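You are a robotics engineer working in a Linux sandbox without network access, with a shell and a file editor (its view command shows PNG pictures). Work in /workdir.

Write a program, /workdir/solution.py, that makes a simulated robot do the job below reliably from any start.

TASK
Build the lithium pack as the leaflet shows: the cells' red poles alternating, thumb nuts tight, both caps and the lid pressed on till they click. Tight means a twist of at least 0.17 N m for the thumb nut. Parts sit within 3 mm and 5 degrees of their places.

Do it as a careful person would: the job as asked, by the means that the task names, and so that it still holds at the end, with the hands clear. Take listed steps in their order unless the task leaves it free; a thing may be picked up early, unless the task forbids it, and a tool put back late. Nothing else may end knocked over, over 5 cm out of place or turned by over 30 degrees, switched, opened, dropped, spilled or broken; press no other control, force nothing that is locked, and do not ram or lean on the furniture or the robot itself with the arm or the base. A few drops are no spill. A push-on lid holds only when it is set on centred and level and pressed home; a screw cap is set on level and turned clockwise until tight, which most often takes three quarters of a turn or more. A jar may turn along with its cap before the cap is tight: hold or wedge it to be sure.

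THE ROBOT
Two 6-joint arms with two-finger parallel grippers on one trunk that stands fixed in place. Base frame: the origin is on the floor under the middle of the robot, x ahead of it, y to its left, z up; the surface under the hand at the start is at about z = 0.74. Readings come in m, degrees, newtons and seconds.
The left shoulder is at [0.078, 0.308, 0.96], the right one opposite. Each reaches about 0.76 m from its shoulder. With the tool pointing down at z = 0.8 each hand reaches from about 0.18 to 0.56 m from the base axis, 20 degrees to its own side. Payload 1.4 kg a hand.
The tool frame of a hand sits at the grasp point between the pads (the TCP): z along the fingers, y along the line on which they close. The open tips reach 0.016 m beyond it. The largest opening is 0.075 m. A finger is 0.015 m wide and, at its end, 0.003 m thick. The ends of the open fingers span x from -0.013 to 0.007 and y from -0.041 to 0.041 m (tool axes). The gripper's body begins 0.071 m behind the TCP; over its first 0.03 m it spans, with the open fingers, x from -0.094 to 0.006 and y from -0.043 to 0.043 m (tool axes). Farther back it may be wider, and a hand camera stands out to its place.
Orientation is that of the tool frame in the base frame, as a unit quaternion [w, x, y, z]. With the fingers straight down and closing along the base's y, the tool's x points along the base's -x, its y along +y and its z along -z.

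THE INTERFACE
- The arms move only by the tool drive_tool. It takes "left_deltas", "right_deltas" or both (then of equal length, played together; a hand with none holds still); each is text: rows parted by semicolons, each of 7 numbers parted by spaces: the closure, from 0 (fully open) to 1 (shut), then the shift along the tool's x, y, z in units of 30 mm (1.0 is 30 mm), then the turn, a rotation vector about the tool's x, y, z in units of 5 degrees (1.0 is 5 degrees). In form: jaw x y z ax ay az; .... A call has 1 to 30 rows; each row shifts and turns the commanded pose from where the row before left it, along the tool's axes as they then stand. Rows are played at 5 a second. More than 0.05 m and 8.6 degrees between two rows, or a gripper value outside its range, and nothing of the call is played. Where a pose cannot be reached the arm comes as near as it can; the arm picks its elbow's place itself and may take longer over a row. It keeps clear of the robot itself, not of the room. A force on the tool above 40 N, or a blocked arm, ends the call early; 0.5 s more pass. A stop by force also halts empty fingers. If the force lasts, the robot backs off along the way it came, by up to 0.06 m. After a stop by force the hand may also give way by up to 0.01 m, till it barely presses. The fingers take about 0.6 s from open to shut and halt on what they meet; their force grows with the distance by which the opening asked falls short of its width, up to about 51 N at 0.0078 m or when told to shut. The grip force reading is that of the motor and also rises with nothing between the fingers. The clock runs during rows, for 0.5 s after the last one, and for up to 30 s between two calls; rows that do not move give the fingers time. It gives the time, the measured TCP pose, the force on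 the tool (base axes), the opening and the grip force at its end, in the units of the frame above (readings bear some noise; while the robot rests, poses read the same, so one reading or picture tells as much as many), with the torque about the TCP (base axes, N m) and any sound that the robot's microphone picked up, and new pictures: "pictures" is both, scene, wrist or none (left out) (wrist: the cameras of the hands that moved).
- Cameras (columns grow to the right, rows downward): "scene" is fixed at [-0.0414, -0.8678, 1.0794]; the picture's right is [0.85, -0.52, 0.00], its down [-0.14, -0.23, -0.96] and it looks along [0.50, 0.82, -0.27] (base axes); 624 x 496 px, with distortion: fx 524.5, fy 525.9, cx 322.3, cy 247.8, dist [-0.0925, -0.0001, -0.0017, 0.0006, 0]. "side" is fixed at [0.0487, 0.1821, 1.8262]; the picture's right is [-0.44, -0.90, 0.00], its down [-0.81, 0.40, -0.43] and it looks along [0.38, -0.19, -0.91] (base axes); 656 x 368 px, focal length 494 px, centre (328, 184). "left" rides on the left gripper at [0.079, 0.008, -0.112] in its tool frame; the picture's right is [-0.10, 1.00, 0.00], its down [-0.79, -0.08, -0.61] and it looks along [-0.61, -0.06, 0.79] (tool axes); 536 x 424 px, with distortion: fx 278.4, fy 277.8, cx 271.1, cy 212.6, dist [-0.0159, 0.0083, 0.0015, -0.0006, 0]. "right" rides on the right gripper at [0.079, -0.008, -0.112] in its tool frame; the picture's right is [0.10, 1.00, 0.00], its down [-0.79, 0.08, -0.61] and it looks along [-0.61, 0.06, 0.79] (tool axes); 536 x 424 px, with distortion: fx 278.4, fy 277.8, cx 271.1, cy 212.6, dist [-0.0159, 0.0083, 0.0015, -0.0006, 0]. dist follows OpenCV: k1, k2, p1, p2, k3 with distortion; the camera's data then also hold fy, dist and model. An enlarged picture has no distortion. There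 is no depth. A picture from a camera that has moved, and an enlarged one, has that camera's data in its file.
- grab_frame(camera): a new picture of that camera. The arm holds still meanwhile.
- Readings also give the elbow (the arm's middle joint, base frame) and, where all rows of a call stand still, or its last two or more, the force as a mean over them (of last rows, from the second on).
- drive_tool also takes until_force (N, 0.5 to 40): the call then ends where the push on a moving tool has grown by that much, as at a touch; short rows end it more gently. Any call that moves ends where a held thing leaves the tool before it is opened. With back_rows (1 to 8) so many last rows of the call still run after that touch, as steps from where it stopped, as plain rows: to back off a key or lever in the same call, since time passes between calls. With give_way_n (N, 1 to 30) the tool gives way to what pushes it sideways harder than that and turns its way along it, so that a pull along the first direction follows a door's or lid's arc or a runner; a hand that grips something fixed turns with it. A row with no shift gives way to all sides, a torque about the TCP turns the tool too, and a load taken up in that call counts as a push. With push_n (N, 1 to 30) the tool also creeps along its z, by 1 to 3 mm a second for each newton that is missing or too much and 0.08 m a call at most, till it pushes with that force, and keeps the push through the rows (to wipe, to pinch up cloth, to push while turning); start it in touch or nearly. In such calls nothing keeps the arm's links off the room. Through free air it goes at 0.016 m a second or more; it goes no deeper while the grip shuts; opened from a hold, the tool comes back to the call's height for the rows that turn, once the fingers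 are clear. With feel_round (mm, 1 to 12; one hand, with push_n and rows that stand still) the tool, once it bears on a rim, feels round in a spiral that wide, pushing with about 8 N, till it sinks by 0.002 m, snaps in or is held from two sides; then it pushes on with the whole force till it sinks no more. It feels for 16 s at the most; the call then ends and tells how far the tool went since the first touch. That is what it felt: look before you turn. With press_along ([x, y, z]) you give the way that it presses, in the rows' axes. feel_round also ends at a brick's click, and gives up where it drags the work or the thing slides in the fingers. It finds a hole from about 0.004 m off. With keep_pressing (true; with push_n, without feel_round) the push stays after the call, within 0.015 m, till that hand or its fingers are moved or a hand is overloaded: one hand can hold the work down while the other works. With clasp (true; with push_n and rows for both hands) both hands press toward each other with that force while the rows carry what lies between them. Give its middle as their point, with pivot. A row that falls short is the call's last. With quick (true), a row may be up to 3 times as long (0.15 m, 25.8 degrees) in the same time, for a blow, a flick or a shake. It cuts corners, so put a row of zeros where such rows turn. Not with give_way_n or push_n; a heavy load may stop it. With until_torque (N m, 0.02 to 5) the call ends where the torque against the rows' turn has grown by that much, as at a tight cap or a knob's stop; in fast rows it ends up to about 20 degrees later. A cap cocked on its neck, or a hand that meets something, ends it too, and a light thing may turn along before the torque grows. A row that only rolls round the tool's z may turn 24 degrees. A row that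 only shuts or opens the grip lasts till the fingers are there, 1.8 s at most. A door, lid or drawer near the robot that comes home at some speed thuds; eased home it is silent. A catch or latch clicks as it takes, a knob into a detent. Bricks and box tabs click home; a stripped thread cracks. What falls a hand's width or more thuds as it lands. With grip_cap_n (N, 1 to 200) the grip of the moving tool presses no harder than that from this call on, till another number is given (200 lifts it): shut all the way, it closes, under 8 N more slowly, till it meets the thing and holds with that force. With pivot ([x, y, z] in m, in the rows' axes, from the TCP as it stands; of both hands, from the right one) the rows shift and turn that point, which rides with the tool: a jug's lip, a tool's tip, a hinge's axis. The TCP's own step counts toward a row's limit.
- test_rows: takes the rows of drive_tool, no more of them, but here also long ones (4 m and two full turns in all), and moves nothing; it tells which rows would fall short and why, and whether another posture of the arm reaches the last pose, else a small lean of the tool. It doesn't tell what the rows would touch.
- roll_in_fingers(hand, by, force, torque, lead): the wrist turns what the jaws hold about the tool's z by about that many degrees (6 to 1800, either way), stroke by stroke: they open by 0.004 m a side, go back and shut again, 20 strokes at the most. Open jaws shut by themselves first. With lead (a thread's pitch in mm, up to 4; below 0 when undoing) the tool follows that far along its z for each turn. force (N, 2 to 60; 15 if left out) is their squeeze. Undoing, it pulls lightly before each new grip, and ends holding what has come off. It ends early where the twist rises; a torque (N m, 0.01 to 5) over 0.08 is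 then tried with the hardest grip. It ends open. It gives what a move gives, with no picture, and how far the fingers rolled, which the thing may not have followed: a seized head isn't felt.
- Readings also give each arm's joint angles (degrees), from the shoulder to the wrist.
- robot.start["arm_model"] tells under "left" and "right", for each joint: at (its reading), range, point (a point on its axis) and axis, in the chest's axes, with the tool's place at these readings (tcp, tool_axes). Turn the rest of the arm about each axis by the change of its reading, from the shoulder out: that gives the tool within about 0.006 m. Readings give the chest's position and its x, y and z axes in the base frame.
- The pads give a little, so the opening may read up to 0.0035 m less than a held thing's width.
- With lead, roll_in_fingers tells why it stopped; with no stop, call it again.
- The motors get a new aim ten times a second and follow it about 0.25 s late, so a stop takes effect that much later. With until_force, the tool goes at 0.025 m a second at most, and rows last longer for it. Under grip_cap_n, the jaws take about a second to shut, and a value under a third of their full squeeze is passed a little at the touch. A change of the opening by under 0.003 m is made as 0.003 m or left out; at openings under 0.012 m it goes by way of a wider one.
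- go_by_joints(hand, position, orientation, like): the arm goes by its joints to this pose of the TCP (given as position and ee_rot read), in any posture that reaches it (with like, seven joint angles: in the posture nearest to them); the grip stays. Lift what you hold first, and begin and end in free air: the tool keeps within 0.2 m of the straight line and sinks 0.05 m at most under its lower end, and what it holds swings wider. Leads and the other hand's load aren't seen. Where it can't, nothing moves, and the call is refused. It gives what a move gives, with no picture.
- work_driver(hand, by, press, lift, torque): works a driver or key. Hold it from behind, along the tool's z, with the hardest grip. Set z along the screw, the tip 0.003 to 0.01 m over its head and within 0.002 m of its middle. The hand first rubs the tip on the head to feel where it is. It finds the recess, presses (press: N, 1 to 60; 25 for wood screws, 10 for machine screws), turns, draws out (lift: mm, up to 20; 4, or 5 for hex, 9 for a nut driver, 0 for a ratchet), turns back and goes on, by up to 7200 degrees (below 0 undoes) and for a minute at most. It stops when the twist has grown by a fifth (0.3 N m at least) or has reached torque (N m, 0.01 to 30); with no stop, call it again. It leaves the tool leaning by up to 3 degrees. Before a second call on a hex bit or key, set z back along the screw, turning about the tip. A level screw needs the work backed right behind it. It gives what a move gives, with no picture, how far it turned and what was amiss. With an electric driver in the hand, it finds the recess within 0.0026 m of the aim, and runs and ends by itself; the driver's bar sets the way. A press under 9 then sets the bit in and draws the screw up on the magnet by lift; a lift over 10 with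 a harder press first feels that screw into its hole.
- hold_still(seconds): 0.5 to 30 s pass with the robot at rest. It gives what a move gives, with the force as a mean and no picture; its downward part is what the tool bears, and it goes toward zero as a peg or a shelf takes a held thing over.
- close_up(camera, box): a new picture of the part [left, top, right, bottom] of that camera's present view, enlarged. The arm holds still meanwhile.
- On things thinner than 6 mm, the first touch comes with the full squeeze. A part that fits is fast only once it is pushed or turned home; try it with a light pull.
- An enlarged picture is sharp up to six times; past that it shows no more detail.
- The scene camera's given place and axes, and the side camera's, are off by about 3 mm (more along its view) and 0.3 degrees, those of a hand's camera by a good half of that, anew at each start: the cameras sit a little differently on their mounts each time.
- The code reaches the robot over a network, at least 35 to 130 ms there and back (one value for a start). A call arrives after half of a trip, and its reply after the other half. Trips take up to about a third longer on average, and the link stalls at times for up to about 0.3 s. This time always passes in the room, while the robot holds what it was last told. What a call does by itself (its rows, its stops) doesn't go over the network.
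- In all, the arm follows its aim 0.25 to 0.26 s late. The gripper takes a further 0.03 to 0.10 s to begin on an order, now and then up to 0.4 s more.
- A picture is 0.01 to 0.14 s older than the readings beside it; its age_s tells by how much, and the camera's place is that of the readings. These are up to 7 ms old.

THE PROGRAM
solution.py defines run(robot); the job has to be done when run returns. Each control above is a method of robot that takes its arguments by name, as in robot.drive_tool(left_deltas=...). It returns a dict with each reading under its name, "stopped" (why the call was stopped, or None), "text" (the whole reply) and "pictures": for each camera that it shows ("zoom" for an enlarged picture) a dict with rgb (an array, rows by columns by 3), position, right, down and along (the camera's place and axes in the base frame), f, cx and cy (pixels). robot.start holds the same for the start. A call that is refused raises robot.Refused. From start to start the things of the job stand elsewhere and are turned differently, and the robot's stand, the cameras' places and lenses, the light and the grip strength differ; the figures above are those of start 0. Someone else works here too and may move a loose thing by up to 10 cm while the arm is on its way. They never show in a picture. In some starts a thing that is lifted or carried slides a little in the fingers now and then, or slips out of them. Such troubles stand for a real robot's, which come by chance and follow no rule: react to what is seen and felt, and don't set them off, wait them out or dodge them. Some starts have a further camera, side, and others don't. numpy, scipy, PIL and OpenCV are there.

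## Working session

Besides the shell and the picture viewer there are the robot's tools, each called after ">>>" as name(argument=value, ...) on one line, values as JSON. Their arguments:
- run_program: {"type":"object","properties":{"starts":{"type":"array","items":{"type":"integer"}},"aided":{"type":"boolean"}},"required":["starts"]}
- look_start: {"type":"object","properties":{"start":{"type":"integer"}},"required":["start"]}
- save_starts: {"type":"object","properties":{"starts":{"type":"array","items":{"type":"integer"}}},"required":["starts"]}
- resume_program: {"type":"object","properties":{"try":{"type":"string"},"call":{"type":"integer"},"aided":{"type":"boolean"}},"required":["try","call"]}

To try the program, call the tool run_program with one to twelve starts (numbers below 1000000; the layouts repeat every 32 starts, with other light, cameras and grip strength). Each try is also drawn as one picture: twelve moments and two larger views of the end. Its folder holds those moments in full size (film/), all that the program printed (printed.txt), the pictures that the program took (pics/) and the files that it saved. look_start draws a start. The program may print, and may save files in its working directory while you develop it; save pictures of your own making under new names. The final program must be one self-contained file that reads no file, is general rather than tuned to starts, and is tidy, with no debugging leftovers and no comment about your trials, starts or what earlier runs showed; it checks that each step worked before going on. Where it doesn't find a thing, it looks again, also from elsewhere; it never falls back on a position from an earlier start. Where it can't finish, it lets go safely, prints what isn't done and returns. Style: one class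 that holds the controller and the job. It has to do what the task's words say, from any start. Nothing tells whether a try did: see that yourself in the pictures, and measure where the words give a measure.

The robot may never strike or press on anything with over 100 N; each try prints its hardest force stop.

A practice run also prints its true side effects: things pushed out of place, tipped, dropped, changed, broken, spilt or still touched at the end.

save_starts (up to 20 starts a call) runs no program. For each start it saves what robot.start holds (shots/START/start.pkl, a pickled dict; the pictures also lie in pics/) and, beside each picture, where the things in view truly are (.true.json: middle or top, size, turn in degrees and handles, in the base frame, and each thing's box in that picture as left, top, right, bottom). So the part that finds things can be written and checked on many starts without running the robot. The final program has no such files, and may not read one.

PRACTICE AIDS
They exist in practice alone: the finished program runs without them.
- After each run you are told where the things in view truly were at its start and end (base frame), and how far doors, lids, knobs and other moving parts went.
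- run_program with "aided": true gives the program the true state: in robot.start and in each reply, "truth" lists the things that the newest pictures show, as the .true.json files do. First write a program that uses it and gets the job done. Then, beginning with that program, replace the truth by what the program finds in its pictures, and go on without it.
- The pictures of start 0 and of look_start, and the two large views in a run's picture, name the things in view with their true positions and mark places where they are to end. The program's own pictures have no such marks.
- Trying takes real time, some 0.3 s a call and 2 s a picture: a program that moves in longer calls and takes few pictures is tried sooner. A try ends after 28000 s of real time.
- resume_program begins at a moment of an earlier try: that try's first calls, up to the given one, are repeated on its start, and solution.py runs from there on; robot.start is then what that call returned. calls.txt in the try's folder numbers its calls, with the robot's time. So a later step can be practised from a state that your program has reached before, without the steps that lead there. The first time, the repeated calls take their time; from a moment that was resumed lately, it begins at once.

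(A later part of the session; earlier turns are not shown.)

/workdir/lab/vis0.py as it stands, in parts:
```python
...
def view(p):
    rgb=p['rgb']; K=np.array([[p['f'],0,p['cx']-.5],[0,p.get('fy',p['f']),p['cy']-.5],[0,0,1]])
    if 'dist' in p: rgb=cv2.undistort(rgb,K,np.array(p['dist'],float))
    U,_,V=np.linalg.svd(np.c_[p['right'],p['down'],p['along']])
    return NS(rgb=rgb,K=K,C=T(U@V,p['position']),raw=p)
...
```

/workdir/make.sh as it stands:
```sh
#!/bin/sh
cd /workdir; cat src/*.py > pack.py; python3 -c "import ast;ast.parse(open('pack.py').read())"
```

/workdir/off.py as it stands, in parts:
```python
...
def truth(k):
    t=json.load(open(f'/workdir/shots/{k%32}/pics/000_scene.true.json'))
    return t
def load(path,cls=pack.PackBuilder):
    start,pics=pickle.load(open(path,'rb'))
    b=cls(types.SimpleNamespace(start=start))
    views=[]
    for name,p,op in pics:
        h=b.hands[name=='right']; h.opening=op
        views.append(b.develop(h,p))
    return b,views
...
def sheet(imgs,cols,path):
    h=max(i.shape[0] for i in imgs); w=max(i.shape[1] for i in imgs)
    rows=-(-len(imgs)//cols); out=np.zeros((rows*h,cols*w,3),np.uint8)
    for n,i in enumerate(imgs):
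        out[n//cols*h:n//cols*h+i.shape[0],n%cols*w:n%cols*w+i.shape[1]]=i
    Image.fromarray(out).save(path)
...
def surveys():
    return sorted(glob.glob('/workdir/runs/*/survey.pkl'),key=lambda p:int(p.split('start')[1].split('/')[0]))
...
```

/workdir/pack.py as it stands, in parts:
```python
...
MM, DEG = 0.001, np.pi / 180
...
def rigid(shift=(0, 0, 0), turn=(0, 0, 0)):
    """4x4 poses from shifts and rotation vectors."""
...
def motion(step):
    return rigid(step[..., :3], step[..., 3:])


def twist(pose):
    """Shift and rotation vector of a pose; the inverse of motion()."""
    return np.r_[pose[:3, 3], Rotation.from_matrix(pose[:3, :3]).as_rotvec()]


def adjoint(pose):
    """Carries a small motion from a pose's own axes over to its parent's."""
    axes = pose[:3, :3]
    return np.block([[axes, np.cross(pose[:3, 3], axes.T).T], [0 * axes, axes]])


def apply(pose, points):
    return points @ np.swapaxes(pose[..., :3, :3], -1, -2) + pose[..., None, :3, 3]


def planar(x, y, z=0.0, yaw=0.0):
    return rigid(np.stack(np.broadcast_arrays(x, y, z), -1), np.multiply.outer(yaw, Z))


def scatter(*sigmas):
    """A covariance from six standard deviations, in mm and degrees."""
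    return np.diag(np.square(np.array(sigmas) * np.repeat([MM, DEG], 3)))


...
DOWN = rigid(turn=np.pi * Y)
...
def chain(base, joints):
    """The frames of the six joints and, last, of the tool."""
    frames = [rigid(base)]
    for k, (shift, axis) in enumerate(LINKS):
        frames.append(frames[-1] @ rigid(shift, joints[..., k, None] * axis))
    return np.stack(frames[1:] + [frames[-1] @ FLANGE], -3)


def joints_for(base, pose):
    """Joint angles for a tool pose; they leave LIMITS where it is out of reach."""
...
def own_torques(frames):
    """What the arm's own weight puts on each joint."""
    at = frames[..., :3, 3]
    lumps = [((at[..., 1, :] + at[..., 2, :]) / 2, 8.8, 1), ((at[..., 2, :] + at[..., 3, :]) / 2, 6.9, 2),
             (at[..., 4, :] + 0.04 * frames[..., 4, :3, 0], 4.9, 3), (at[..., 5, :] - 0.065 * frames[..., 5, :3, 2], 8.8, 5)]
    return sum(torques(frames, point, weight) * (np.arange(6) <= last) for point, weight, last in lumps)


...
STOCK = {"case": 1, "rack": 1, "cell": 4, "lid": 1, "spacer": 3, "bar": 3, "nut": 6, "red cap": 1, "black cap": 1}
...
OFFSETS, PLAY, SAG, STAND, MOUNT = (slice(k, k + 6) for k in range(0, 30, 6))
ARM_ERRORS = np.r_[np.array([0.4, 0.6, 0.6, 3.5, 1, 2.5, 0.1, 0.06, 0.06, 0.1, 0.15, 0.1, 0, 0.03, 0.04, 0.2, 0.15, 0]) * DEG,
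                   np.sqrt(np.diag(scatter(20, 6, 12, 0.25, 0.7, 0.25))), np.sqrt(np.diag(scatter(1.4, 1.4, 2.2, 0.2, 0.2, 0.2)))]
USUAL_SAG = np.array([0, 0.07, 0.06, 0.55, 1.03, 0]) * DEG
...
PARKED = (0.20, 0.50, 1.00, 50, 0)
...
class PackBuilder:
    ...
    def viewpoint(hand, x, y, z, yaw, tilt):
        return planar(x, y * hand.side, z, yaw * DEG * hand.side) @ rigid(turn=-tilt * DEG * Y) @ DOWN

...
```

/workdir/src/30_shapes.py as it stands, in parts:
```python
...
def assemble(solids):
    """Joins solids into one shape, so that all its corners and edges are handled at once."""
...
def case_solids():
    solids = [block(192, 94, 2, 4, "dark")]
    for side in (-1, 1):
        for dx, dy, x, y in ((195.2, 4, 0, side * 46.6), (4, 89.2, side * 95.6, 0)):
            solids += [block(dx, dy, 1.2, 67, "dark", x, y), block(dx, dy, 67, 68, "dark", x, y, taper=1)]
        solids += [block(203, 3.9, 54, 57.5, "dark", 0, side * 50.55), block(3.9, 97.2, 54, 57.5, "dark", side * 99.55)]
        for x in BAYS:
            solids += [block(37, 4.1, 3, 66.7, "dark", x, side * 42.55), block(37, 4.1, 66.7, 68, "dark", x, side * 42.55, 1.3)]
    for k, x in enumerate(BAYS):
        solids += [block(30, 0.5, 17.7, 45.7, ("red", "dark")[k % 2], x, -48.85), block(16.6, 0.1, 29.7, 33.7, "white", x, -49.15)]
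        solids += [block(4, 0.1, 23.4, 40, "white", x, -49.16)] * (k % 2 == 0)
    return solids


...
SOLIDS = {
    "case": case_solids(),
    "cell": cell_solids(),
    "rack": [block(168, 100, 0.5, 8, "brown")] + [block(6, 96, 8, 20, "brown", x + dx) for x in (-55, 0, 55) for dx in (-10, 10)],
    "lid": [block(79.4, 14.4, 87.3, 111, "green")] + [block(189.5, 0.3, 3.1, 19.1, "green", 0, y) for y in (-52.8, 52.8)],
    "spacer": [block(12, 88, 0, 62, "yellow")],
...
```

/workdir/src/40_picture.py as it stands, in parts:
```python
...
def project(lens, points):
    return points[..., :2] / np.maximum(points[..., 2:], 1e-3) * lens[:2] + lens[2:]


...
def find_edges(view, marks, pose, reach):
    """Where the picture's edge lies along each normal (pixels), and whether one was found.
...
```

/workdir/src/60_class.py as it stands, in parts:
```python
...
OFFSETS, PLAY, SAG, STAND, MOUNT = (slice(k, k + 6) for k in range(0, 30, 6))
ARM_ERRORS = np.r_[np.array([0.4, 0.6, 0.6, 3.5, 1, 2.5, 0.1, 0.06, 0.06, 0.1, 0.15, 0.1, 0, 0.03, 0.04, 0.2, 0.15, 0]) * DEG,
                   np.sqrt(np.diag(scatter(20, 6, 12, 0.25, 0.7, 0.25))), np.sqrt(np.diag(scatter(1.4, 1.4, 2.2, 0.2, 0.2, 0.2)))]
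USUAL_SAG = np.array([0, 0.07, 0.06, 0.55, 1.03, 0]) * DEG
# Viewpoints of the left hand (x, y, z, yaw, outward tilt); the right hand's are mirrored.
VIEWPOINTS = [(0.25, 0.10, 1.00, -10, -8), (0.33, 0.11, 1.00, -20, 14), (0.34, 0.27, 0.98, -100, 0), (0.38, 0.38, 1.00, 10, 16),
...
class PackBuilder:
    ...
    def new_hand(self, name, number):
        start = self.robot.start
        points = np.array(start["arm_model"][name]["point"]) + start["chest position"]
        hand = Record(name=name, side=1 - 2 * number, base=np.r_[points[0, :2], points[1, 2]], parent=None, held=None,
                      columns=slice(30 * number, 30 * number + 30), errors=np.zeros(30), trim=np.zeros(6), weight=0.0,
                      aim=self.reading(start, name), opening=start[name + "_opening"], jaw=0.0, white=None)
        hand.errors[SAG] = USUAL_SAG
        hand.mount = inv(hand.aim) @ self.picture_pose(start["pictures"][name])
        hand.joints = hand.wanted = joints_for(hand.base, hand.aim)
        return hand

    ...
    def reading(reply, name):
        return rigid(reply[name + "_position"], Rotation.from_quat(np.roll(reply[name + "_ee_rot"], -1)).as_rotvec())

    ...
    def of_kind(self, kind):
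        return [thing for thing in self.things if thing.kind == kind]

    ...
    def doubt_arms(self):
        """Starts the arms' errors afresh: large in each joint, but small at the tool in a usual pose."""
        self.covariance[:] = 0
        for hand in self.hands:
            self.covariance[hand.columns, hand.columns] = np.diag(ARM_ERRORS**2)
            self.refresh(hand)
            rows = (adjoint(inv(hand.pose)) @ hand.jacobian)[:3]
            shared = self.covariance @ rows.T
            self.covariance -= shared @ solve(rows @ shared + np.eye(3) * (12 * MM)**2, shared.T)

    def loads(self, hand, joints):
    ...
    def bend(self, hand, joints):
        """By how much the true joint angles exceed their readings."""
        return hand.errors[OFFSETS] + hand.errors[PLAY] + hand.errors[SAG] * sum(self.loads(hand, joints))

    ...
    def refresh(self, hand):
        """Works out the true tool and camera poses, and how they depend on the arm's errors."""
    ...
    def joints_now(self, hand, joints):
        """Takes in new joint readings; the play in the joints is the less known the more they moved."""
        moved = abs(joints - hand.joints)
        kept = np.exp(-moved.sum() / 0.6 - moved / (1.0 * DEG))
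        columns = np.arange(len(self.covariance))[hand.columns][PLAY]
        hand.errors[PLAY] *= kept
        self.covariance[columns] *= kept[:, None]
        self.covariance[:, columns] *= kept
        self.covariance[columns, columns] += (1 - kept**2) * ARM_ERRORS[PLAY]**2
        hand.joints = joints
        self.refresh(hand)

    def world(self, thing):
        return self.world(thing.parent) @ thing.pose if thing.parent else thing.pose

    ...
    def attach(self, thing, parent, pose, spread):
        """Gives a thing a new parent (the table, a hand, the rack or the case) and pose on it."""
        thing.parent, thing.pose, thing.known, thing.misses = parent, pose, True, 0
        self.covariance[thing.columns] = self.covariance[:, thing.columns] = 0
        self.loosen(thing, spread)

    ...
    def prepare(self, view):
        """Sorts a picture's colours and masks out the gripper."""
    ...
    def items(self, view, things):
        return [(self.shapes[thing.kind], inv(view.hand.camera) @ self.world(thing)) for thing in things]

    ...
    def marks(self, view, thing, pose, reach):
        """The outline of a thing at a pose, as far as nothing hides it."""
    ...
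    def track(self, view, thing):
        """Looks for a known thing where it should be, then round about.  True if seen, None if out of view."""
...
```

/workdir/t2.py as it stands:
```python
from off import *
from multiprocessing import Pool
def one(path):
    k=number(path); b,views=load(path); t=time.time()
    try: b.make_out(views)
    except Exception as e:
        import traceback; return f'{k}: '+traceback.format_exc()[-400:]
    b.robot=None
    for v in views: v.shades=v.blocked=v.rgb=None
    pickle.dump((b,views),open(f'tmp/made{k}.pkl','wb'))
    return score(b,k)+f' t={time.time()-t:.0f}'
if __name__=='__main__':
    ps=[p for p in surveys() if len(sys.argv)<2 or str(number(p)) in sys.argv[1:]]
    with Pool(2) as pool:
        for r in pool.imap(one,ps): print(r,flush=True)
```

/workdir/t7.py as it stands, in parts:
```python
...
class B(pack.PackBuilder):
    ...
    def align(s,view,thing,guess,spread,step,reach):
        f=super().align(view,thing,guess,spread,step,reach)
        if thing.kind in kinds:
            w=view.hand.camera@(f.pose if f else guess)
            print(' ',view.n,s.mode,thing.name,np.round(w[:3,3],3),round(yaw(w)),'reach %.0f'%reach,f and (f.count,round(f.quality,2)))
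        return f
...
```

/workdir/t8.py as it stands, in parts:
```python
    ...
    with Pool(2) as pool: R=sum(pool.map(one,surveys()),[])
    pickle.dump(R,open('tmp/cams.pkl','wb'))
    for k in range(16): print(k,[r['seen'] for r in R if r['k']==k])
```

```bash
cd /workdir && cat > t9.py <<'EOF'
from off import *
from scipy.optimize import minimize
R=pickle.load(open('tmp/cams.pkl','rb'))
U=np.repeat([MM,DEG],3)
names=['off','sag','stand','mount','back','scale','wristshift']
def model(r,th,play=np.zeros(6)):
    j=r['joints']; fr=chain(r['base'],j)
    q=j+th[0:6]*DEG+th[6:12]*DEG*own_torques(fr)+th[24:30]*DEG*r['dir']+th[30:36]*DEG*(j-np.array([0,0,0,-1.5,0,0]))+play*DEG
    return rigid(r['base'])@motion(th[12:18]*U)@rigid(-r['base'])@chain(r['base'],q)[6]@r['mount']@motion(th[18:24]*U)
G=[]
for k in range(16):
    for h in (0,1):
        rs=[r for r in R if r['k']==k and r['n']//6==h]
        prev=joints_for(rs[0]['base'],pack.PackBuilder.viewpoint(Record(side=1-2*h),*PARKED))
        for r in rs: r['dir']=np.tanh((r['joints']-prev)/(3*DEG)); prev=r['joints']
        rs=[r for r in rs if r['seen']>=3]
        th=np.zeros(36); th[6:12]=USUAL_SAG/DEG; m0=th.copy()
        s0=np.r_[ARM_ERRORS[OFFSETS]/DEG,ARM_ERRORS[SAG]/DEG+1e-6,ARM_ERRORS[STAND]/U,ARM_ERRORS[MOUNT]/U,np.full(12,1e-6)]
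        for it in range(3):
            y=np.concatenate([twist(inv(model(r,th))@r['camera'])/U for r in rs])
            J=np.vstack([np.array([twist(inv(model(r,th))@model(r,th+1e-3*e))/U/1e-3 for e in np.eye(36)]).T for r in rs])
            Jp=[J[6*i:6*i+6,:6] for i in range(len(rs))]
            from scipy.linalg import block_diag
            C=block_diag(*[r['cov']/np.outer(U,U) for r in rs]); Jp=block_diag(*Jp)
            y=y+J@th
            S=J*s0**2@J.T+C+Jp@Jp.T*0.3**2
            th=m0+s0**2*(J.T@solve(S,y-J@m0))
        G.append(dict(k=k,h=h,y=y,J=J,Jp=Jp,C=C,n=len(rs),ns=[r['n'] for r in rs]))
pickle.dump(G,open('tmp/G.pkl','wb'))
EOF
python3 t9.py && cat > t10.py <<'EOF'
from off import *
G=pickle.load(open('tmp/G.pkl','rb')); U=np.repeat([MM,DEG],3)
np.set_printoptions(precision=2,suppress=True,linewidth=170)
def em(active,iters=400):
    s=np.r_[ARM_ERRORS[OFFSETS]/DEG,ARM_ERRORS[SAG]/DEG+0.01,ARM_ERRORS[STAND]/U,ARM_ERRORS[MOUNT]/U,np.full(12,0.2)]*active+1e-6
    m=np.zeros(36); m[6:12]=USUAL_SAG/DEG; sp=np.full(6,0.2)
    learn_mean=np.r_[np.zeros(6),np.ones(6),np.zeros(12),np.ones(12)]*active
    for it in range(iters):
        T=[];V=[];Pp=[];ll=0;Ps=[]
        for g in G:
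            spn=np.tile(sp,g['n'])**2; S=g['J']*s**2@g['J'].T+g['C']+g['Jp']*spn@g['Jp'].T; Si=inv(S); e=g['y']-g['J']@m; a=Si@e
            ll+=-0.5*(e@a+np.linalg.slogdet(S)[1])
            T.append(m+s**2*(g['J'].T@a)); V.append(s**2-s**4*np.einsum('ij,ik,kj->j',g['J'],Si,g['J']))
            p=spn*(g['Jp'].T@a); Ps.append(p.reshape(-1,6)); Pp.append((p**2+spn-spn**2*np.einsum('ij,ik,kj->j',g['Jp'],Si,g['Jp'])).reshape(-1,6))
        T=np.array(T); m=np.where(learn_mean>0,T.mean(0),m); s=np.sqrt(((T-m)**2).mean(0)+np.mean(V,0)); sp=np.sqrt(np.vstack(Pp).mean(0))
    print('ll',round(ll,1),'play',sp); print('mean',m.reshape(6,6)[[1,4,5]].ravel()); print('sd',s.reshape(6,6)); return T,Ps
T,Ps=em(np.r_[np.ones(24),np.zeros(12)],150)
T,Ps=em(np.ones(36),150)
for g,t,p in zip(G,T,Ps): print(g['k'],g['h'],t[:6],t[12:18],t[24:30],'maxplay',abs(p).max(0))
EOF
python3 t10.py
```

```text
ll -273.7 play [0.1  0.08 0.02 0.07 0.07 0.08]
mean [0.   0.07 0.12 0.67 2.44 0.   0.   0.   0.   0.   0.   0.   0.   0.   0.   0.   0.   0.  ]
sd [[ 0.21  0.44  0.27  2.28  1.08  2.61]
 [ 0.01  0.02  0.1   0.04  0.14  0.01]
 [11.32  2.63  0.54  0.14  0.99  0.23]
 [ 1.09  1.03  1.81  0.19  0.03  0.2 ]
 [ 0.    0.    0.    0.    0.    0.  ]
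 [ 0.    0.    0.    0.    0.    0.  ]]
ll -171.8 play [0.03 0.07 0.01 0.05 0.04 0.07]
mean [ 0.    0.08  0.07  0.7   1.06  0.   -0.12 -0.01  0.02  0.04 -0.05 -0.02  0.03  0.2  -0.02 -0.27 -0.09 -0.  ]
sd [[ 0.2   0.44  0.25  2.44  1.1   2.61]
 [ 0.01  0.01  0.08  0.03  0.17  0.01]
 [11.31  2.64  1.4   0.14  0.99  0.24]
 [ 1.1   0.92  1.86  0.19  0.02  0.16]
 [ 0.01  0.03  0.    0.03  0.01  0.01]
 [ 0.05  0.18  0.04  0.04  0.31  0.01]]
0 0 [-0.18 -0.51 -0.03 -2.15  0.68 -4.08] [-10.63  -1.51  -0.54  -0.06  -0.53  -0.24] [-0.12 -0.02  0.02  0.03 -0.05 -0.02] maxplay [0.01 0.06 0.   0.04 0.02 0.03]
0 1 [-0.25  0.34  0.06  0.25  1.82 -6.69] [ 1.12 -5.53 -0.01  0.01 -1.12 -0.33] [-0.12 -0.    0.02  0.06 -0.05 -0.02] maxplay [0.01 0.05 0.   0.04 0.02 0.06]
1 0 [ 0.03 -0.26 -0.01 -2.05 -0.7  -2.52] [-7.43 -0.1   0.55  0.02 -0.28  0.04] [-0.12  0.01  0.02  0.07 -0.05 -0.02] maxplay [0.02 0.09 0.   0.06 0.03 0.09]
1 1 [ 0.15  1.02  0.22  3.43 -0.7  -1.85] [18.13 -1.39 -1.51  0.11 -1.55  0.21] [-0.12  0.03  0.02  0.04 -0.06 -0.02] maxplay [0.02 0.12 0.   0.03 0.03 0.07]
2 0 [0.08 0.15 0.09 2.49 0.22 0.87] [11.13 -1.48 -0.94 -0.11 -0.77  0.11] [-0.12 -0.01  0.02  0.04 -0.05 -0.02] maxplay [0.02 0.04 0.   0.03 0.02 0.05]
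2 1 [ 0.06  0.47  0.09  4.94 -0.72 -3.4 ] [22.8   0.17 -0.71  0.02 -1.51  0.08] [-0.12 -0.01  0.02  0.02 -0.05 -0.03] maxplay [0.03 0.12 0.   0.03 0.02 0.13]
3 0 [-0.04 -0.51  0.03  0.52  1.13  0.19] [ 2.61 -2.57 -0.29 -0.04 -0.56 -0.05] [-0.12 -0.04  0.02  0.03 -0.05 -0.02] maxplay [0.02 0.1  0.   0.04 0.03 0.08]
3 1 [ 0.02  0.35 -0.02 -2.53 -0.34  3.18] [-11.36   2.48   0.3   -0.    -1.35   0.03] [-0.12 -0.    0.02  0.06 -0.05 -0.03] maxplay [0.03 0.04 0.   0.04 0.01 0.1 ]
4 0 [ 0.07 -0.71 -0.04 -2.89 -0.73  0.15] [-11.89   0.49   0.36   0.12   0.02   0.09] [-0.12 -0.04  0.02  0.08 -0.06 -0.02] maxplay [0.03 0.2  0.   0.08 0.06 0.07]
4 1 [-0.04 -0.02 -0.    0.6  -0.15 -0.57] [ 2.92 -1.    0.34  0.14 -0.68 -0.05] [-0.12 -0.02  0.02  0.05 -0.05 -0.02] maxplay [0.01 0.04 0.   0.02 0.01 0.05]
5 0 [ 0.28 -0.17 -0.11  0.26 -2.78  0.25] [ 0.19  3.65  0.48  0.07 -0.14  0.37] [-0.12 -0.03  0.02  0.04 -0.05 -0.02] maxplay [0.02 0.06 0.   0.04 0.03 0.06]
5 1 [ 0.12  0.06 -0.04 -0.02 -0.36  0.75] [ 0.49  1.45 -0.54 -0.07 -0.75  0.17] [-0.12 -0.02  0.02  0.05 -0.05 -0.02] maxplay [0.02 0.08 0.   0.04 0.02 0.06]
6 0 [-0.09  0.14  0.03  0.71  1.19 -1.71] [ 4.11 -2.86  0.22 -0.18 -0.79 -0.13] [-0.12 -0.01  0.02  0.05 -0.05 -0.02] maxplay [0.04 0.07 0.   0.02 0.01 0.11]
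6 1 [-0.06  0.72  0.05  3.27  0.61 -0.77] [15.45 -0.05 -0.22 -0.01 -1.05 -0.08] [-0.12  0.    0.02  0.05 -0.05 -0.02] maxplay [0.01 0.06 0.   0.03 0.02 0.05]
7 0 [-0.06  0.62 -0.1  -2.12  0.23 -3.45] [-10.18  -0.29   0.26  -0.06  -1.45  -0.09] [-0.12 -0.02  0.02  0.04 -0.05 -0.02] maxplay [0.02 0.07 0.   0.03 0.01 0.06]
7 1 [-0.1   0.15 -0.07 -0.4   0.61  2.7 ] [-2.95  1.97  0.49 -0.02 -0.94 -0.13] [-0.12 -0.02  0.02  0.05 -0.05 -0.02] maxplay [0.01 0.05 0.   0.02 0.02 0.06]
8 0 [ 0.04  0.32  0.23  4.24  1.16 -3.5 ] [19.74 -5.48 -1.95 -0.38 -1.02  0.04] [-0.13 -0.    0.02  0.02 -0.05 -0.02] maxplay [0.02 0.07 0.01 0.04 0.02 0.08]
8 1 [ 0.18  0.04  0.11 -0.93 -1.73 -0.96] [-3.3   1.64 -0.56  0.04 -1.4   0.25] [-0.12 -0.02  0.02  0.05 -0.06 -0.02] maxplay [0.02 0.04 0.   0.03 0.02 0.06]
9 0 [-0.21 -0.16 -0.03 -1.02  1.93 -0.19] [-4.   -2.62  0.63 -0.14 -0.65 -0.28] [-0.12 -0.01  0.02  0.04 -0.05 -0.02] maxplay [0.01 0.03 0.   0.02 0.01 0.06]
9 1 [-0.01  0.12 -0.07 -1.63 -1.34  5.2 ] [-6.72  6.62  0.14  0.11 -1.35 -0.01] [-0.12 -0.01  0.02  0.05 -0.05 -0.03] maxplay [0.04 0.04 0.   0.03 0.03 0.1 ]
10 0 [ 0.15 -0.37 -0.04 -1.07 -0.6   4.61] [-6.03  2.84 -0.2   0.13 -0.22  0.21] [-0.12 -0.02  0.02  0.04 -0.06 -0.02] maxplay [0.03 0.09 0.   0.04 0.07 0.06]
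10 1 [ 0.15  0.1  -0.09  1.34 -1.26  4.78] [ 4.87  3.87  0.9   0.17 -0.49  0.21] [-0.12 -0.    0.02  0.04 -0.05 -0.02] maxplay [0.02 0.04 0.   0.03 0.01 0.07]
11 0 [0.02 0.02 0.17 3.88 0.52 1.95] [17.98 -1.1  -1.42  0.18 -1.05  0.04] [-0.12 -0.02  0.02  0.02 -0.05 -0.02] maxplay [0.02 0.03 0.   0.07 0.02 0.08]
11 1 [-0.04 -0.05 -0.03  2.28  0.11 -1.42] [ 8.5  -1.73  0.35  0.02 -0.81 -0.06] [-0.12 -0.02  0.02  0.05 -0.05 -0.02] maxplay [0.04 0.06 0.   0.04 0.03 0.21]
12 0 [ 0.07 -0.41 -0.07 -1.33 -0.17  0.31] [-6.8   1.07  0.27  0.03 -0.21  0.1 ] [-0.12 -0.    0.02  0.03 -0.05 -0.02] maxplay [0.04 0.05 0.   0.06 0.02 0.06]
12 1 [ 0.11  0.29 -0.05 -3.34 -0.7  -0.39] [-16.21   1.17  -0.48   0.12  -1.24   0.15] [-0.12  0.    0.02  0.05 -0.05 -0.02] maxplay [0.03 0.06 0.   0.06 0.02 0.06]
13 0 [ 0.03  0.22  0.12  2.25 -0.4   0.98] [10.36  2.07 -1.06  0.11 -1.1   0.04] [-0.13 -0.02  0.02  0.04 -0.05 -0.02] maxplay [0.02 0.06 0.   0.04 0.01 0.07]
13 1 [ 0.04 -0.12  0.04  1.83 -0.15 -0.55] [ 8.45 -1.19  0.2  -0.21 -1.    0.05] [-0.12 -0.01  0.02  0.05 -0.05 -0.02] maxplay [0.01 0.04 0.   0.05 0.01 0.07]
14 0 [ 0.03 -0.44  0.04  3.66 -0.46 -0.52] [16.86 -0.24 -0.77 -0.02 -0.35  0.04] [-0.12  0.    0.02  0.03 -0.05 -0.02] maxplay [0.04 0.05 0.01 0.06 0.03 0.21]
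14 1 [ 0.13  0.21 -0.03  0.63 -0.97  1.53] [ 3.2   1.94  0.05 -0.01 -1.3   0.17] [-0.12 -0.02  0.02  0.05 -0.05 -0.02] maxplay [0.02 0.04 0.   0.03 0.03 0.1 ]
15 0 [-0.11  0.55 -0.11 -2.88  2.16  1.51] [-12.93  -3.65   0.97  -0.21  -1.09  -0.16] [-0.12 -0.01  0.02  0.06 -0.05 -0.02] maxplay [0.02 0.05 0.   0.03 0.03 0.02]
15 1 [-0.31  0.52  0.27  4.1   1.65  2.  ] [20.55  1.41 -2.04 -0.1  -1.57 -0.41] [-0.12 -0.01  0.02  0.03 -0.05 -0.02] maxplay [0.03 0.04 0.   0.03 0.01 0.15]
```

```bash
cd /workdir && cat >> t10.py <<'EOF'
R=pickle.load(open('tmp/cams.pkl','rb'))
def tool(base,j,th):
    fr=chain(base,j); q=j+th[0:6]*DEG+th[6:12]*DEG*own_torques(fr)+th[30:36]*DEG*(j-np.array([0,0,0,-1.5,0,0]))
    return rigid(base)@motion(th[12:18]*U)@rigid(-base)@chain(base,q)[6]
print('----')
def errs(f):
    E=[]
    for g,t in zip(G,T):
        r=[r for r in R if r['k']==g['k'] and r['n']//6==g['h']][0]; j=f(g,r['base'])
        E.append((tool(r['base'],j,t)[:3,3]-chain(r['base'],j)[6][:3,3])/MM)
    return np.array(E)
starts={k:pickle.load(open(p,'rb'))[0] for k,p in enumerate(surveys())}
E=errs(lambda g,base:joints_for(base,pack.PackBuilder.reading(starts[g['k']],('left','right')[g['h']]))); print('start',E.mean(0),E.std(0))
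for x,z,tilt in ((.3,.98,0),(.4,.8,0),(.5,.8,0),(.4,.8,20),(.4,.9,-10),(.4,.9,10)):
    E=errs(lambda g,base:joints_for(base,planar(x,base[1],z)@rigid(turn=-tilt*DEG*Y)@DOWN)); print(x,z,tilt,E.mean(0),E.std(0), E[::2].mean(0),E[1::2].mean(0))
A=np.c_[T[:,3:6],np.ones(len(T))]
for c in range(12,18):
    w=np.linalg.lstsq(A,T[:,c],rcond=None)[0]; print(c,w,(T[:,c]-A@w).std())
print('left/right means',T[::2].mean(0)[:24],T[1::2].mean(0)[:24],sep='\n')
EOF
python3 t10.py | sed -n '/----/,$p'
```

```text
----
start [-0.51 -0.95  0.17] [1.36 4.29 1.23]
0.3 0.98 0 [-0.38  0.11  0.84] [0.73 1.24 1.1 ] [-0.3   0.19  0.44] [-0.46  0.03  1.24]
0.4 0.8 0 [-1.25  0.12  0.07] [0.94 0.91 1.5 ] [-1.24  0.1  -0.43] [-1.25  0.13  0.58]
0.5 0.8 0 [-1.56  0.15 -2.21] [0.83 0.97 1.84] [-1.56  0.13 -2.68] [-1.57  0.18 -1.73]
0.4 0.8 20 [-3.19  0.12 -0.31] [1.18 0.91 3.32] [-3.15  0.1  -0.28] [-3.22  0.13 -0.34]
0.4 0.9 -10 [ 0.56  0.13 -0.45] [0.58 0.93 2.65] [ 0.51  0.16 -1.19] [0.6  0.1  0.28]
0.4 0.9 10 [-1.89  0.13 -0.04] [0.98 0.93 2.04] [-1.79  0.16 -0.22] [-1.99  0.1   0.14]
12 [ 4.62  0.06 -0.04  0.11] 0.9338090993962442
13 [-0.1  -1.36  0.53  0.07] 1.1205838007058393
14 [-0.2  -0.03  0.02 -0.11] 0.5879010598757834
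15 [-0.   -0.06  0.01 -0.01] 0.09907066988592132
16 [-0.04 -0.05  0.   -0.86] 0.42479797277054093
17 [ 0.01 -0.13  0.    0.01] 0.08945569431496371
left/right means
[ 0.01 -0.09  0.01  0.16  0.21 -0.32  0.    0.08  0.06  0.7   1.06  0.    0.82 -0.74 -0.22 -0.03 -0.64  0.01  0.12 -0.12  0.2  -0.1  -0.   -0.09]
[ 0.01  0.26  0.03  0.86 -0.23  0.22  0.    0.09  0.08  0.69  1.06  0.    4.12  0.74 -0.21  0.02 -1.13  0.01 -0.    0.06 -0.04 -0.09  0.    0.02]
```

```bash
cd /workdir && python3 - <<'EOF'
p='src/60_class.py'; s=open(p).read()
a=s.index('ARM_ERRORS = '); b=s.index('# Viewpoints of')
s=s[:a]+'''ARM_ERRORS = np.r_[np.array([0.3, 0.5, 0.35, 4, 1.3, 3.2, 0.06, 0.08, 0.05, 0.08, 0.08, 0.1, 0, 0.02, 0.05, 0.08, 0.17, 0]) * DEG,
                   np.sqrt(np.diag(scatter(20, 6, 4, 0.17, 0.55, 0.28))), np.sqrt(np.diag(scatter(1.3, 1.3, 2.2, 0.2, 0.2, 0.2)))]
USUAL_SAG, USUAL_STAND = np.array([[0, 0.08, 0.07, 0.7, 1.06, 0], [0, 0, 0, 0, -0.88, 0]]) * DEG
BACKLASH = np.array([0.12, 0, 0, 0, 0.05, 0.02]) * DEG
'''+s[b:]
s=s.replace("hand.errors[SAG] = USUAL_SAG\n","hand.errors[SAG], hand.errors[STAND] = USUAL_SAG, USUAL_STAND\n")
s=s.replace("errors=np.zeros(30), trim=np.zeros(6),","errors=np.zeros(30), lash=np.zeros(6), trim=np.zeros(6),")
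s=s.replace('''            self.refresh(hand)
            rows = (adjoint(inv(hand.pose)) @ hand.jacobian)[:3]
            shared = self.covariance @ rows.T
            self.covariance -= shared @ solve(rows @ shared + np.eye(3) * (12 * MM)**2, shared.T)
''','''            hand.joints = joints_for(hand.base, rigid(hand.base + [0.32, 0, -0.1]) @ DOWN)
            self.refresh(hand)
            rows = (adjoint(inv(hand.pose)) @ hand.jacobian)[:3]
            shared = self.covariance @ rows.T
            self.covariance -= shared @ solve(rows @ shared + np.eye(3) * (2 * MM)**2, shared.T)
''')
s=s.replace("return hand.errors[OFFSETS] + hand.errors[PLAY] +","return hand.errors[OFFSETS] + hand.errors[PLAY] + hand.lash +")
s=s.replace("        hand.joints = joints\n        self.refresh(hand)\n\n    def world","        hand.lash = np.clip(hand.lash + hand.joints - joints, -BACKLASH, BACKLASH)\n        hand.joints = joints\n        self.refresh(hand)\n\n    def world")
s=s.replace('''        hand.joints = hand.wanted = joints_for(hand.base, hand.aim)
        return hand''','''        hand.joints = hand.wanted = joints_for(hand.base, hand.aim)
        return hand''')
s=s.replace('''        self.covariance[:] = 0
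        for hand in self.hands:
            self.covariance[hand.columns, hand.columns] = np.diag(ARM_ERRORS**2)
            hand.joints = joints_for''','''        self.covariance[:] = 0
        for hand in self.hands:
            self.covariance[hand.columns, hand.columns] = np.diag(ARM_ERRORS**2)
            now, hand.joints = hand.joints, joints_for''')
s=s.replace('''(2 * MM)**2, shared.T)
''','''(2 * MM)**2, shared.T)
            self.joints_now(hand, now)
''')
open(p,'w').write(s)
EOF
./make.sh && python3 t2.py && cat > t11.py <<'EOF'
from off import *
# zoomed overlay of one kind with found/not-found colouring:  k kind view...
def detail(b,v,t,scale=3,size=None):
    pose=inv(v.hand.camera)@b.world(t); m=b.marks(v,t,pose,3)
    if m is None: return None
    target,found=find_edges(v,m,pose,3); px=project(v.lens,apply(pose,m.points)); err=target-(px*m.normals).sum(1)
    lo=np.maximum(px.min(0)-10,0).astype(int); hi=(px.max(0)+10).astype(int)
    if size: scale=size/(hi-lo).max()
    img=cv2.resize(v.raw[lo[1]:hi[1],lo[0]:hi[0]],None,fx=scale,fy=scale,interpolation=cv2.INTER_CUBIC)
    img=np.uint8(255*(img/255.)**0.7).copy()
    for p,s,f,e in zip(px,m.sharp,found,err):
        q=(p-lo+0.5)*scale-0.5; good=f and abs(e)<1
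        col=((0,255,0) if good else (255,160,0) if f else (255,0,0)) if s else ((0,200,255) if good else (0,0,255))
        cv2.circle(img,tuple(int(round(c*16)) for c in q),22 if s else 12,col,-1,cv2.LINE_AA,4)
    return img
if __name__=='__main__':
    imgs=[]
    for a in sys.argv[2:]:
        k,n=map(int,a.split(':')); b,views=pickle.load(open(f'tmp/made{k}.pkl','rb')); v=views[n]; v.rgb=v.raw.astype(np.float32); b.prepare(v)
        for t in b.of_kind(sys.argv[1])[:1]:
            b.track(v,t); imgs.append(detail(b,v,t,size=620))
    sheet([i for i in imgs if i is not None],3,'tmp/m.png')
EOF
python3 t11.py case 0:7 0:8 1:0 4:0 2:7 6:1
```

```text
0: n=16 bias(5,4,1.4) rms 0.6 l(0.57,-0.32) nut?(0.72,-0.31) r(0.48,-0.41) b(0.30,-0.48) t=7
1: n=16 bias(-2,6,0.4) rms 0.5 l(0.39,-0.29) nut?(0.29,-0.45) r(0.39,-0.05) b(0.14,0.44) t=6
2: n=16 bias(-2,0,-0.1) rms 0.6 l(0.70,-0.29) nut?(0.55,-0.11) r(0.40,-0.34) b(0.38,-0.42) t=7
3: n=16 bias(0,1,0.1) rms 1.2 l(0.60,-0.34) nut?(0.66,-0.01) r(0.31,-0.31) b(0.31,-0.20) t=6
4: n=16 bias(-2,1,0.1) rms 1.8 l(0.53,-0.25) nut?(0.48,0.02) r(0.31,-0.26) b(0.37,-0.40) spacer 8[7mm,-1deg] t=7
5: n=16 bias(-3,-2,-0.2) rms 2.2 l(0.62,-0.49) nut?(0.44,-0.20) r(0.49,-0.47) b(0.52,0.02) spacer 8[7mm,0deg] t=7
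6: n=16 bias(-4,3,0.9) rms 0.6 l(0.39,-0.13) nut?(0.28,0.02) r(0.63,-0.15) b(0.41,-0.29) t=6
7: n=16 bias(3,0,0.9) rms 0.8 l(0.55,-0.34) nut?(0.44,-0.15) r(0.31,-0.47) b(0.49,-0.20) t=6
8: n=16 bias(-0,5,0.3) rms 0.9 l(0.69,-0.34) nut?(0.57,-0.24) r(0.39,-0.03) b(0.40,-0.13) t=7
9: n=15 bias(2,-1,0.2) rms 0.8 NO:cell 5 l(0.52,-0.27) NO:nut 18 r(0.25,-0.14) b(0.39,-0.24) t=8
10: n=16 bias(-5,-1,-0.5) rms 0.8 l(0.46,-0.34) nut?(0.30,-0.47) r(0.38,-0.17) b(0.24,-0.30) t=8
11: n=16 bias(-1,0,0.2) rms 0.7 l(0.52,-0.54) nut?(0.53,-0.38) r(0.35,-0.34) b(0.19,-0.48) t=9
12: n=15 bias(-3,1,-0.2) rms 0.4 NO:case 0 l(0.65,-0.30) nut?(0.36,-0.15) r(0.22,-0.04) b(0.41,-0.11) t=9
13: n=16 bias(-1,-1,-0.3) rms 0.8 l(0.62,-0.43) nut?(0.43,-0.20) r(0.28,-0.50) b(0.42,-0.48) t=8
14: n=13 bias(-2,-4,-0.6) rms 9.1 NO:case 0 NO:cell 3 NO:cell 5 l(0.63,-0.35) nut?(0.42,-0.50) r(0.45,-0.45) b(0.31,-0.35) cell 2[7mm,1deg] cell 4[11mm,1deg] spacer 7[18mm,3deg] spacer 8[13mm,1deg] spacer 9[16mm,1deg] nut 16[6mm,0deg] nut 17[6mm,0deg] t=13
15: n=16 bias(5,-0,1.4) rms 2.0 l(0.75,-0.33) nut?(0.42,-0.23) r(0.38,-0.32) b(0.34,-0.38) t=11
```

View /workdir/tmp/m.png

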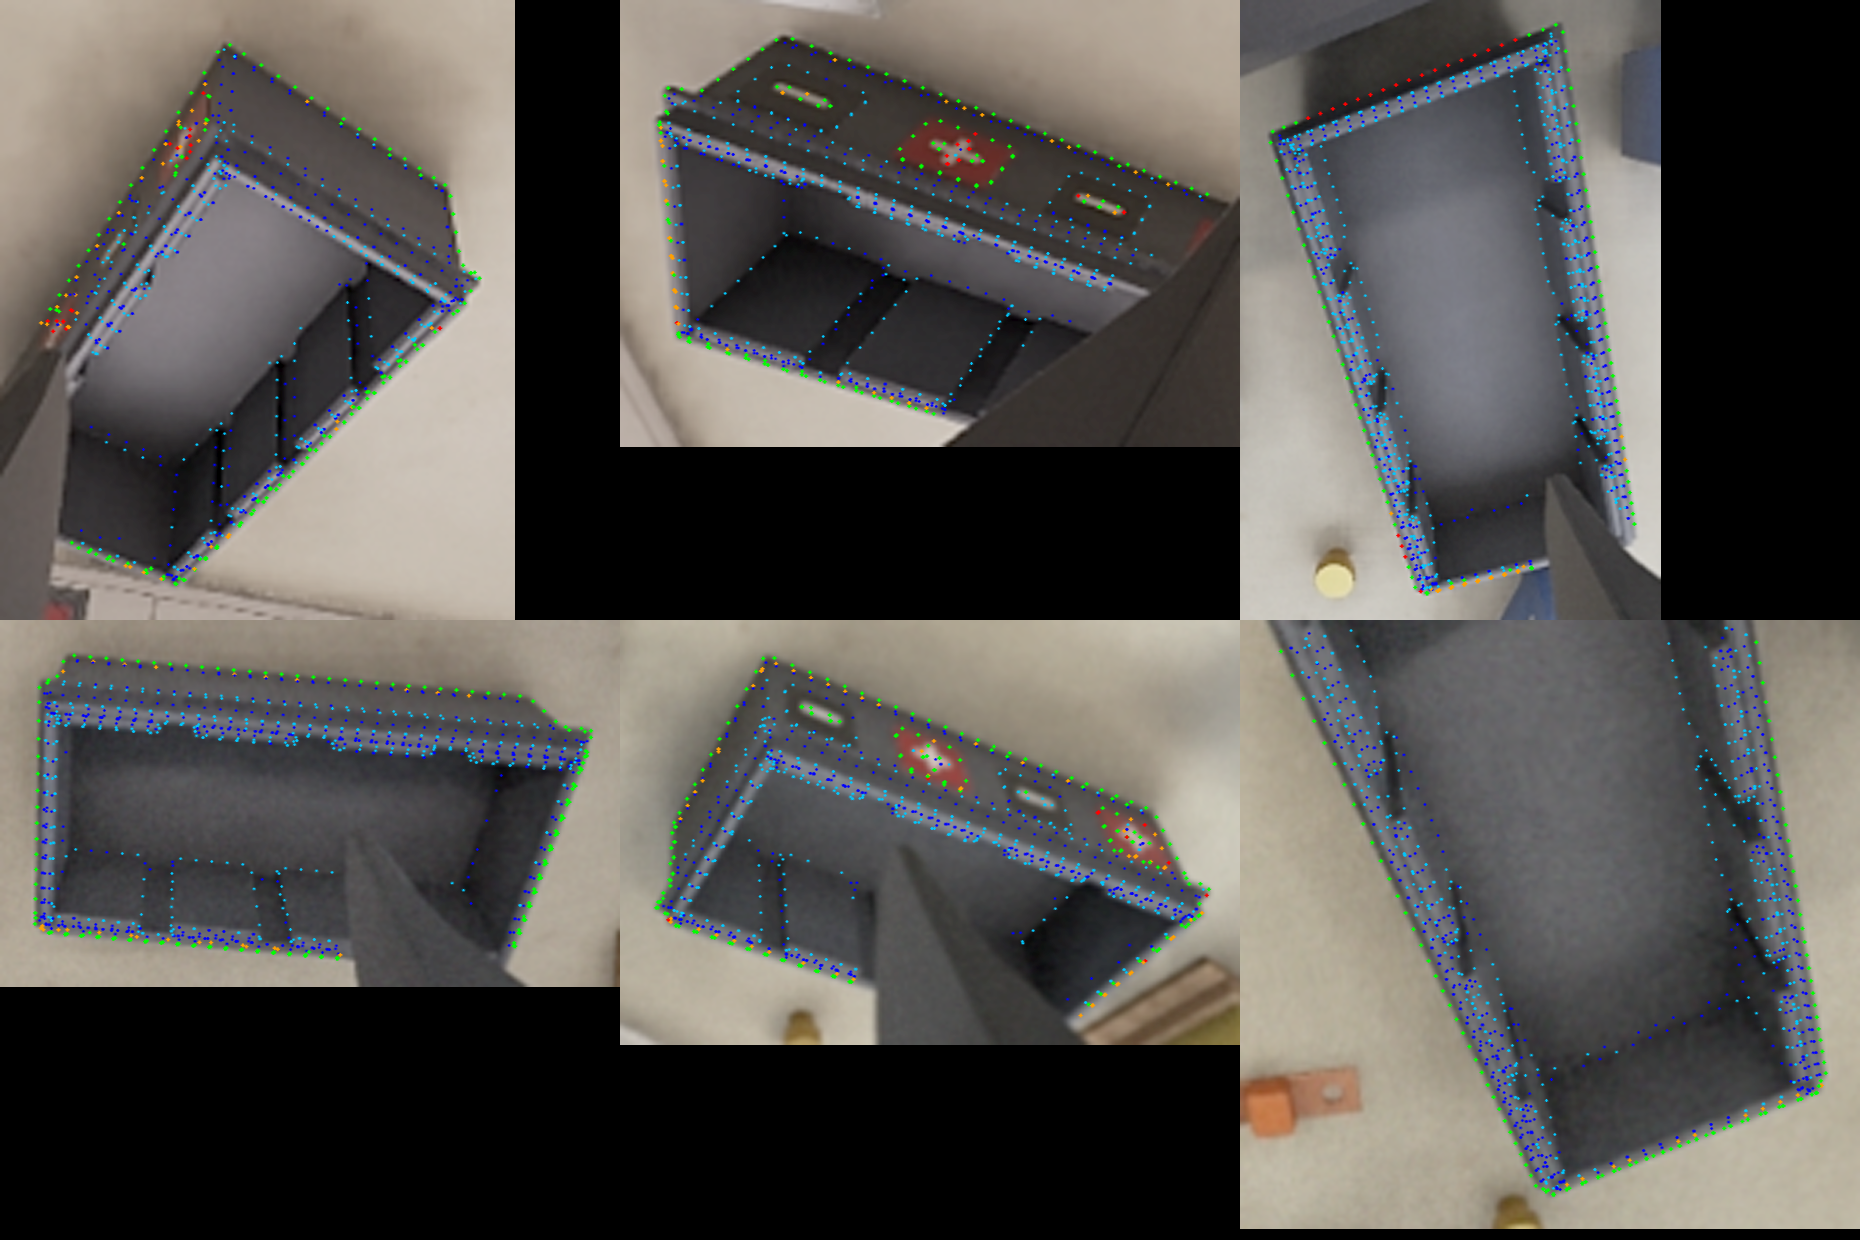

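```bash
cd /workdir && sed -i 's/block(192, 94, 2, 4, "dark")/block(188, 90, 3, 4, "dark")/' src/30_shapes.py && ./make.sh && cat > t12.py <<'EOF'
from t11 import *
imgs=[]
for a in sys.argv[2:]:
    k,n=map(int,a.split(':')); b,views=pickle.load(open(f'tmp/made{k}.pkl','rb')); v=views[n]; v.rgb=v.raw.astype(np.float32)
    r=[r for r in pickle.load(open('tmp/cams.pkl','rb')) if r['k']==k and r['n']==n][0]
    b.shapes={kind: assemble(s) for kind,s in SOLIDS.items()}
    pool={kind:b.of_kind(kind) for kind in STOCK}
    for x in truth(k)['things']:
        kind=KIND[x['name']]; t=pool[kind].pop(0)
        b.attach(t,None,planar(*x['centre'][:2],x['foot_top_z'][0] if kind!='spacer' else 0.748,x['yaw']*DEG),scatter(1,1,.2,.1,.1,.5))
    b.prepare(v); v.hand.camera=r['camera']
    for t in b.of_kind(sys.argv[1]):
        g=inv(v.hand.camera)@t.pose; f=b.align(v,t,g,scatter(1.5,1.5,1,.3,.3,1),np.zeros(6),5)
        if f and f.count>80: t.pose=v.hand.camera@f.pose; imgs.append(detail(b,v,t,size=440)); print(k,n,f.count,round(f.quality,2))
sheet([i for i in imgs if i is not None][:8],4,'tmp/m.png')
EOF
python3 t12.py cell 14:1 14:3 14:5 9:1
```

```text
14 1 229 0.71
14 1 286 0.71
14 3 262 0.77
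14 3 204 0.66
14 5 152 0.72
14 5 241 0.72
14 5 243 0.44
14 5 154 0.74
9 1 241 0.81
9 1 228 0.58
```

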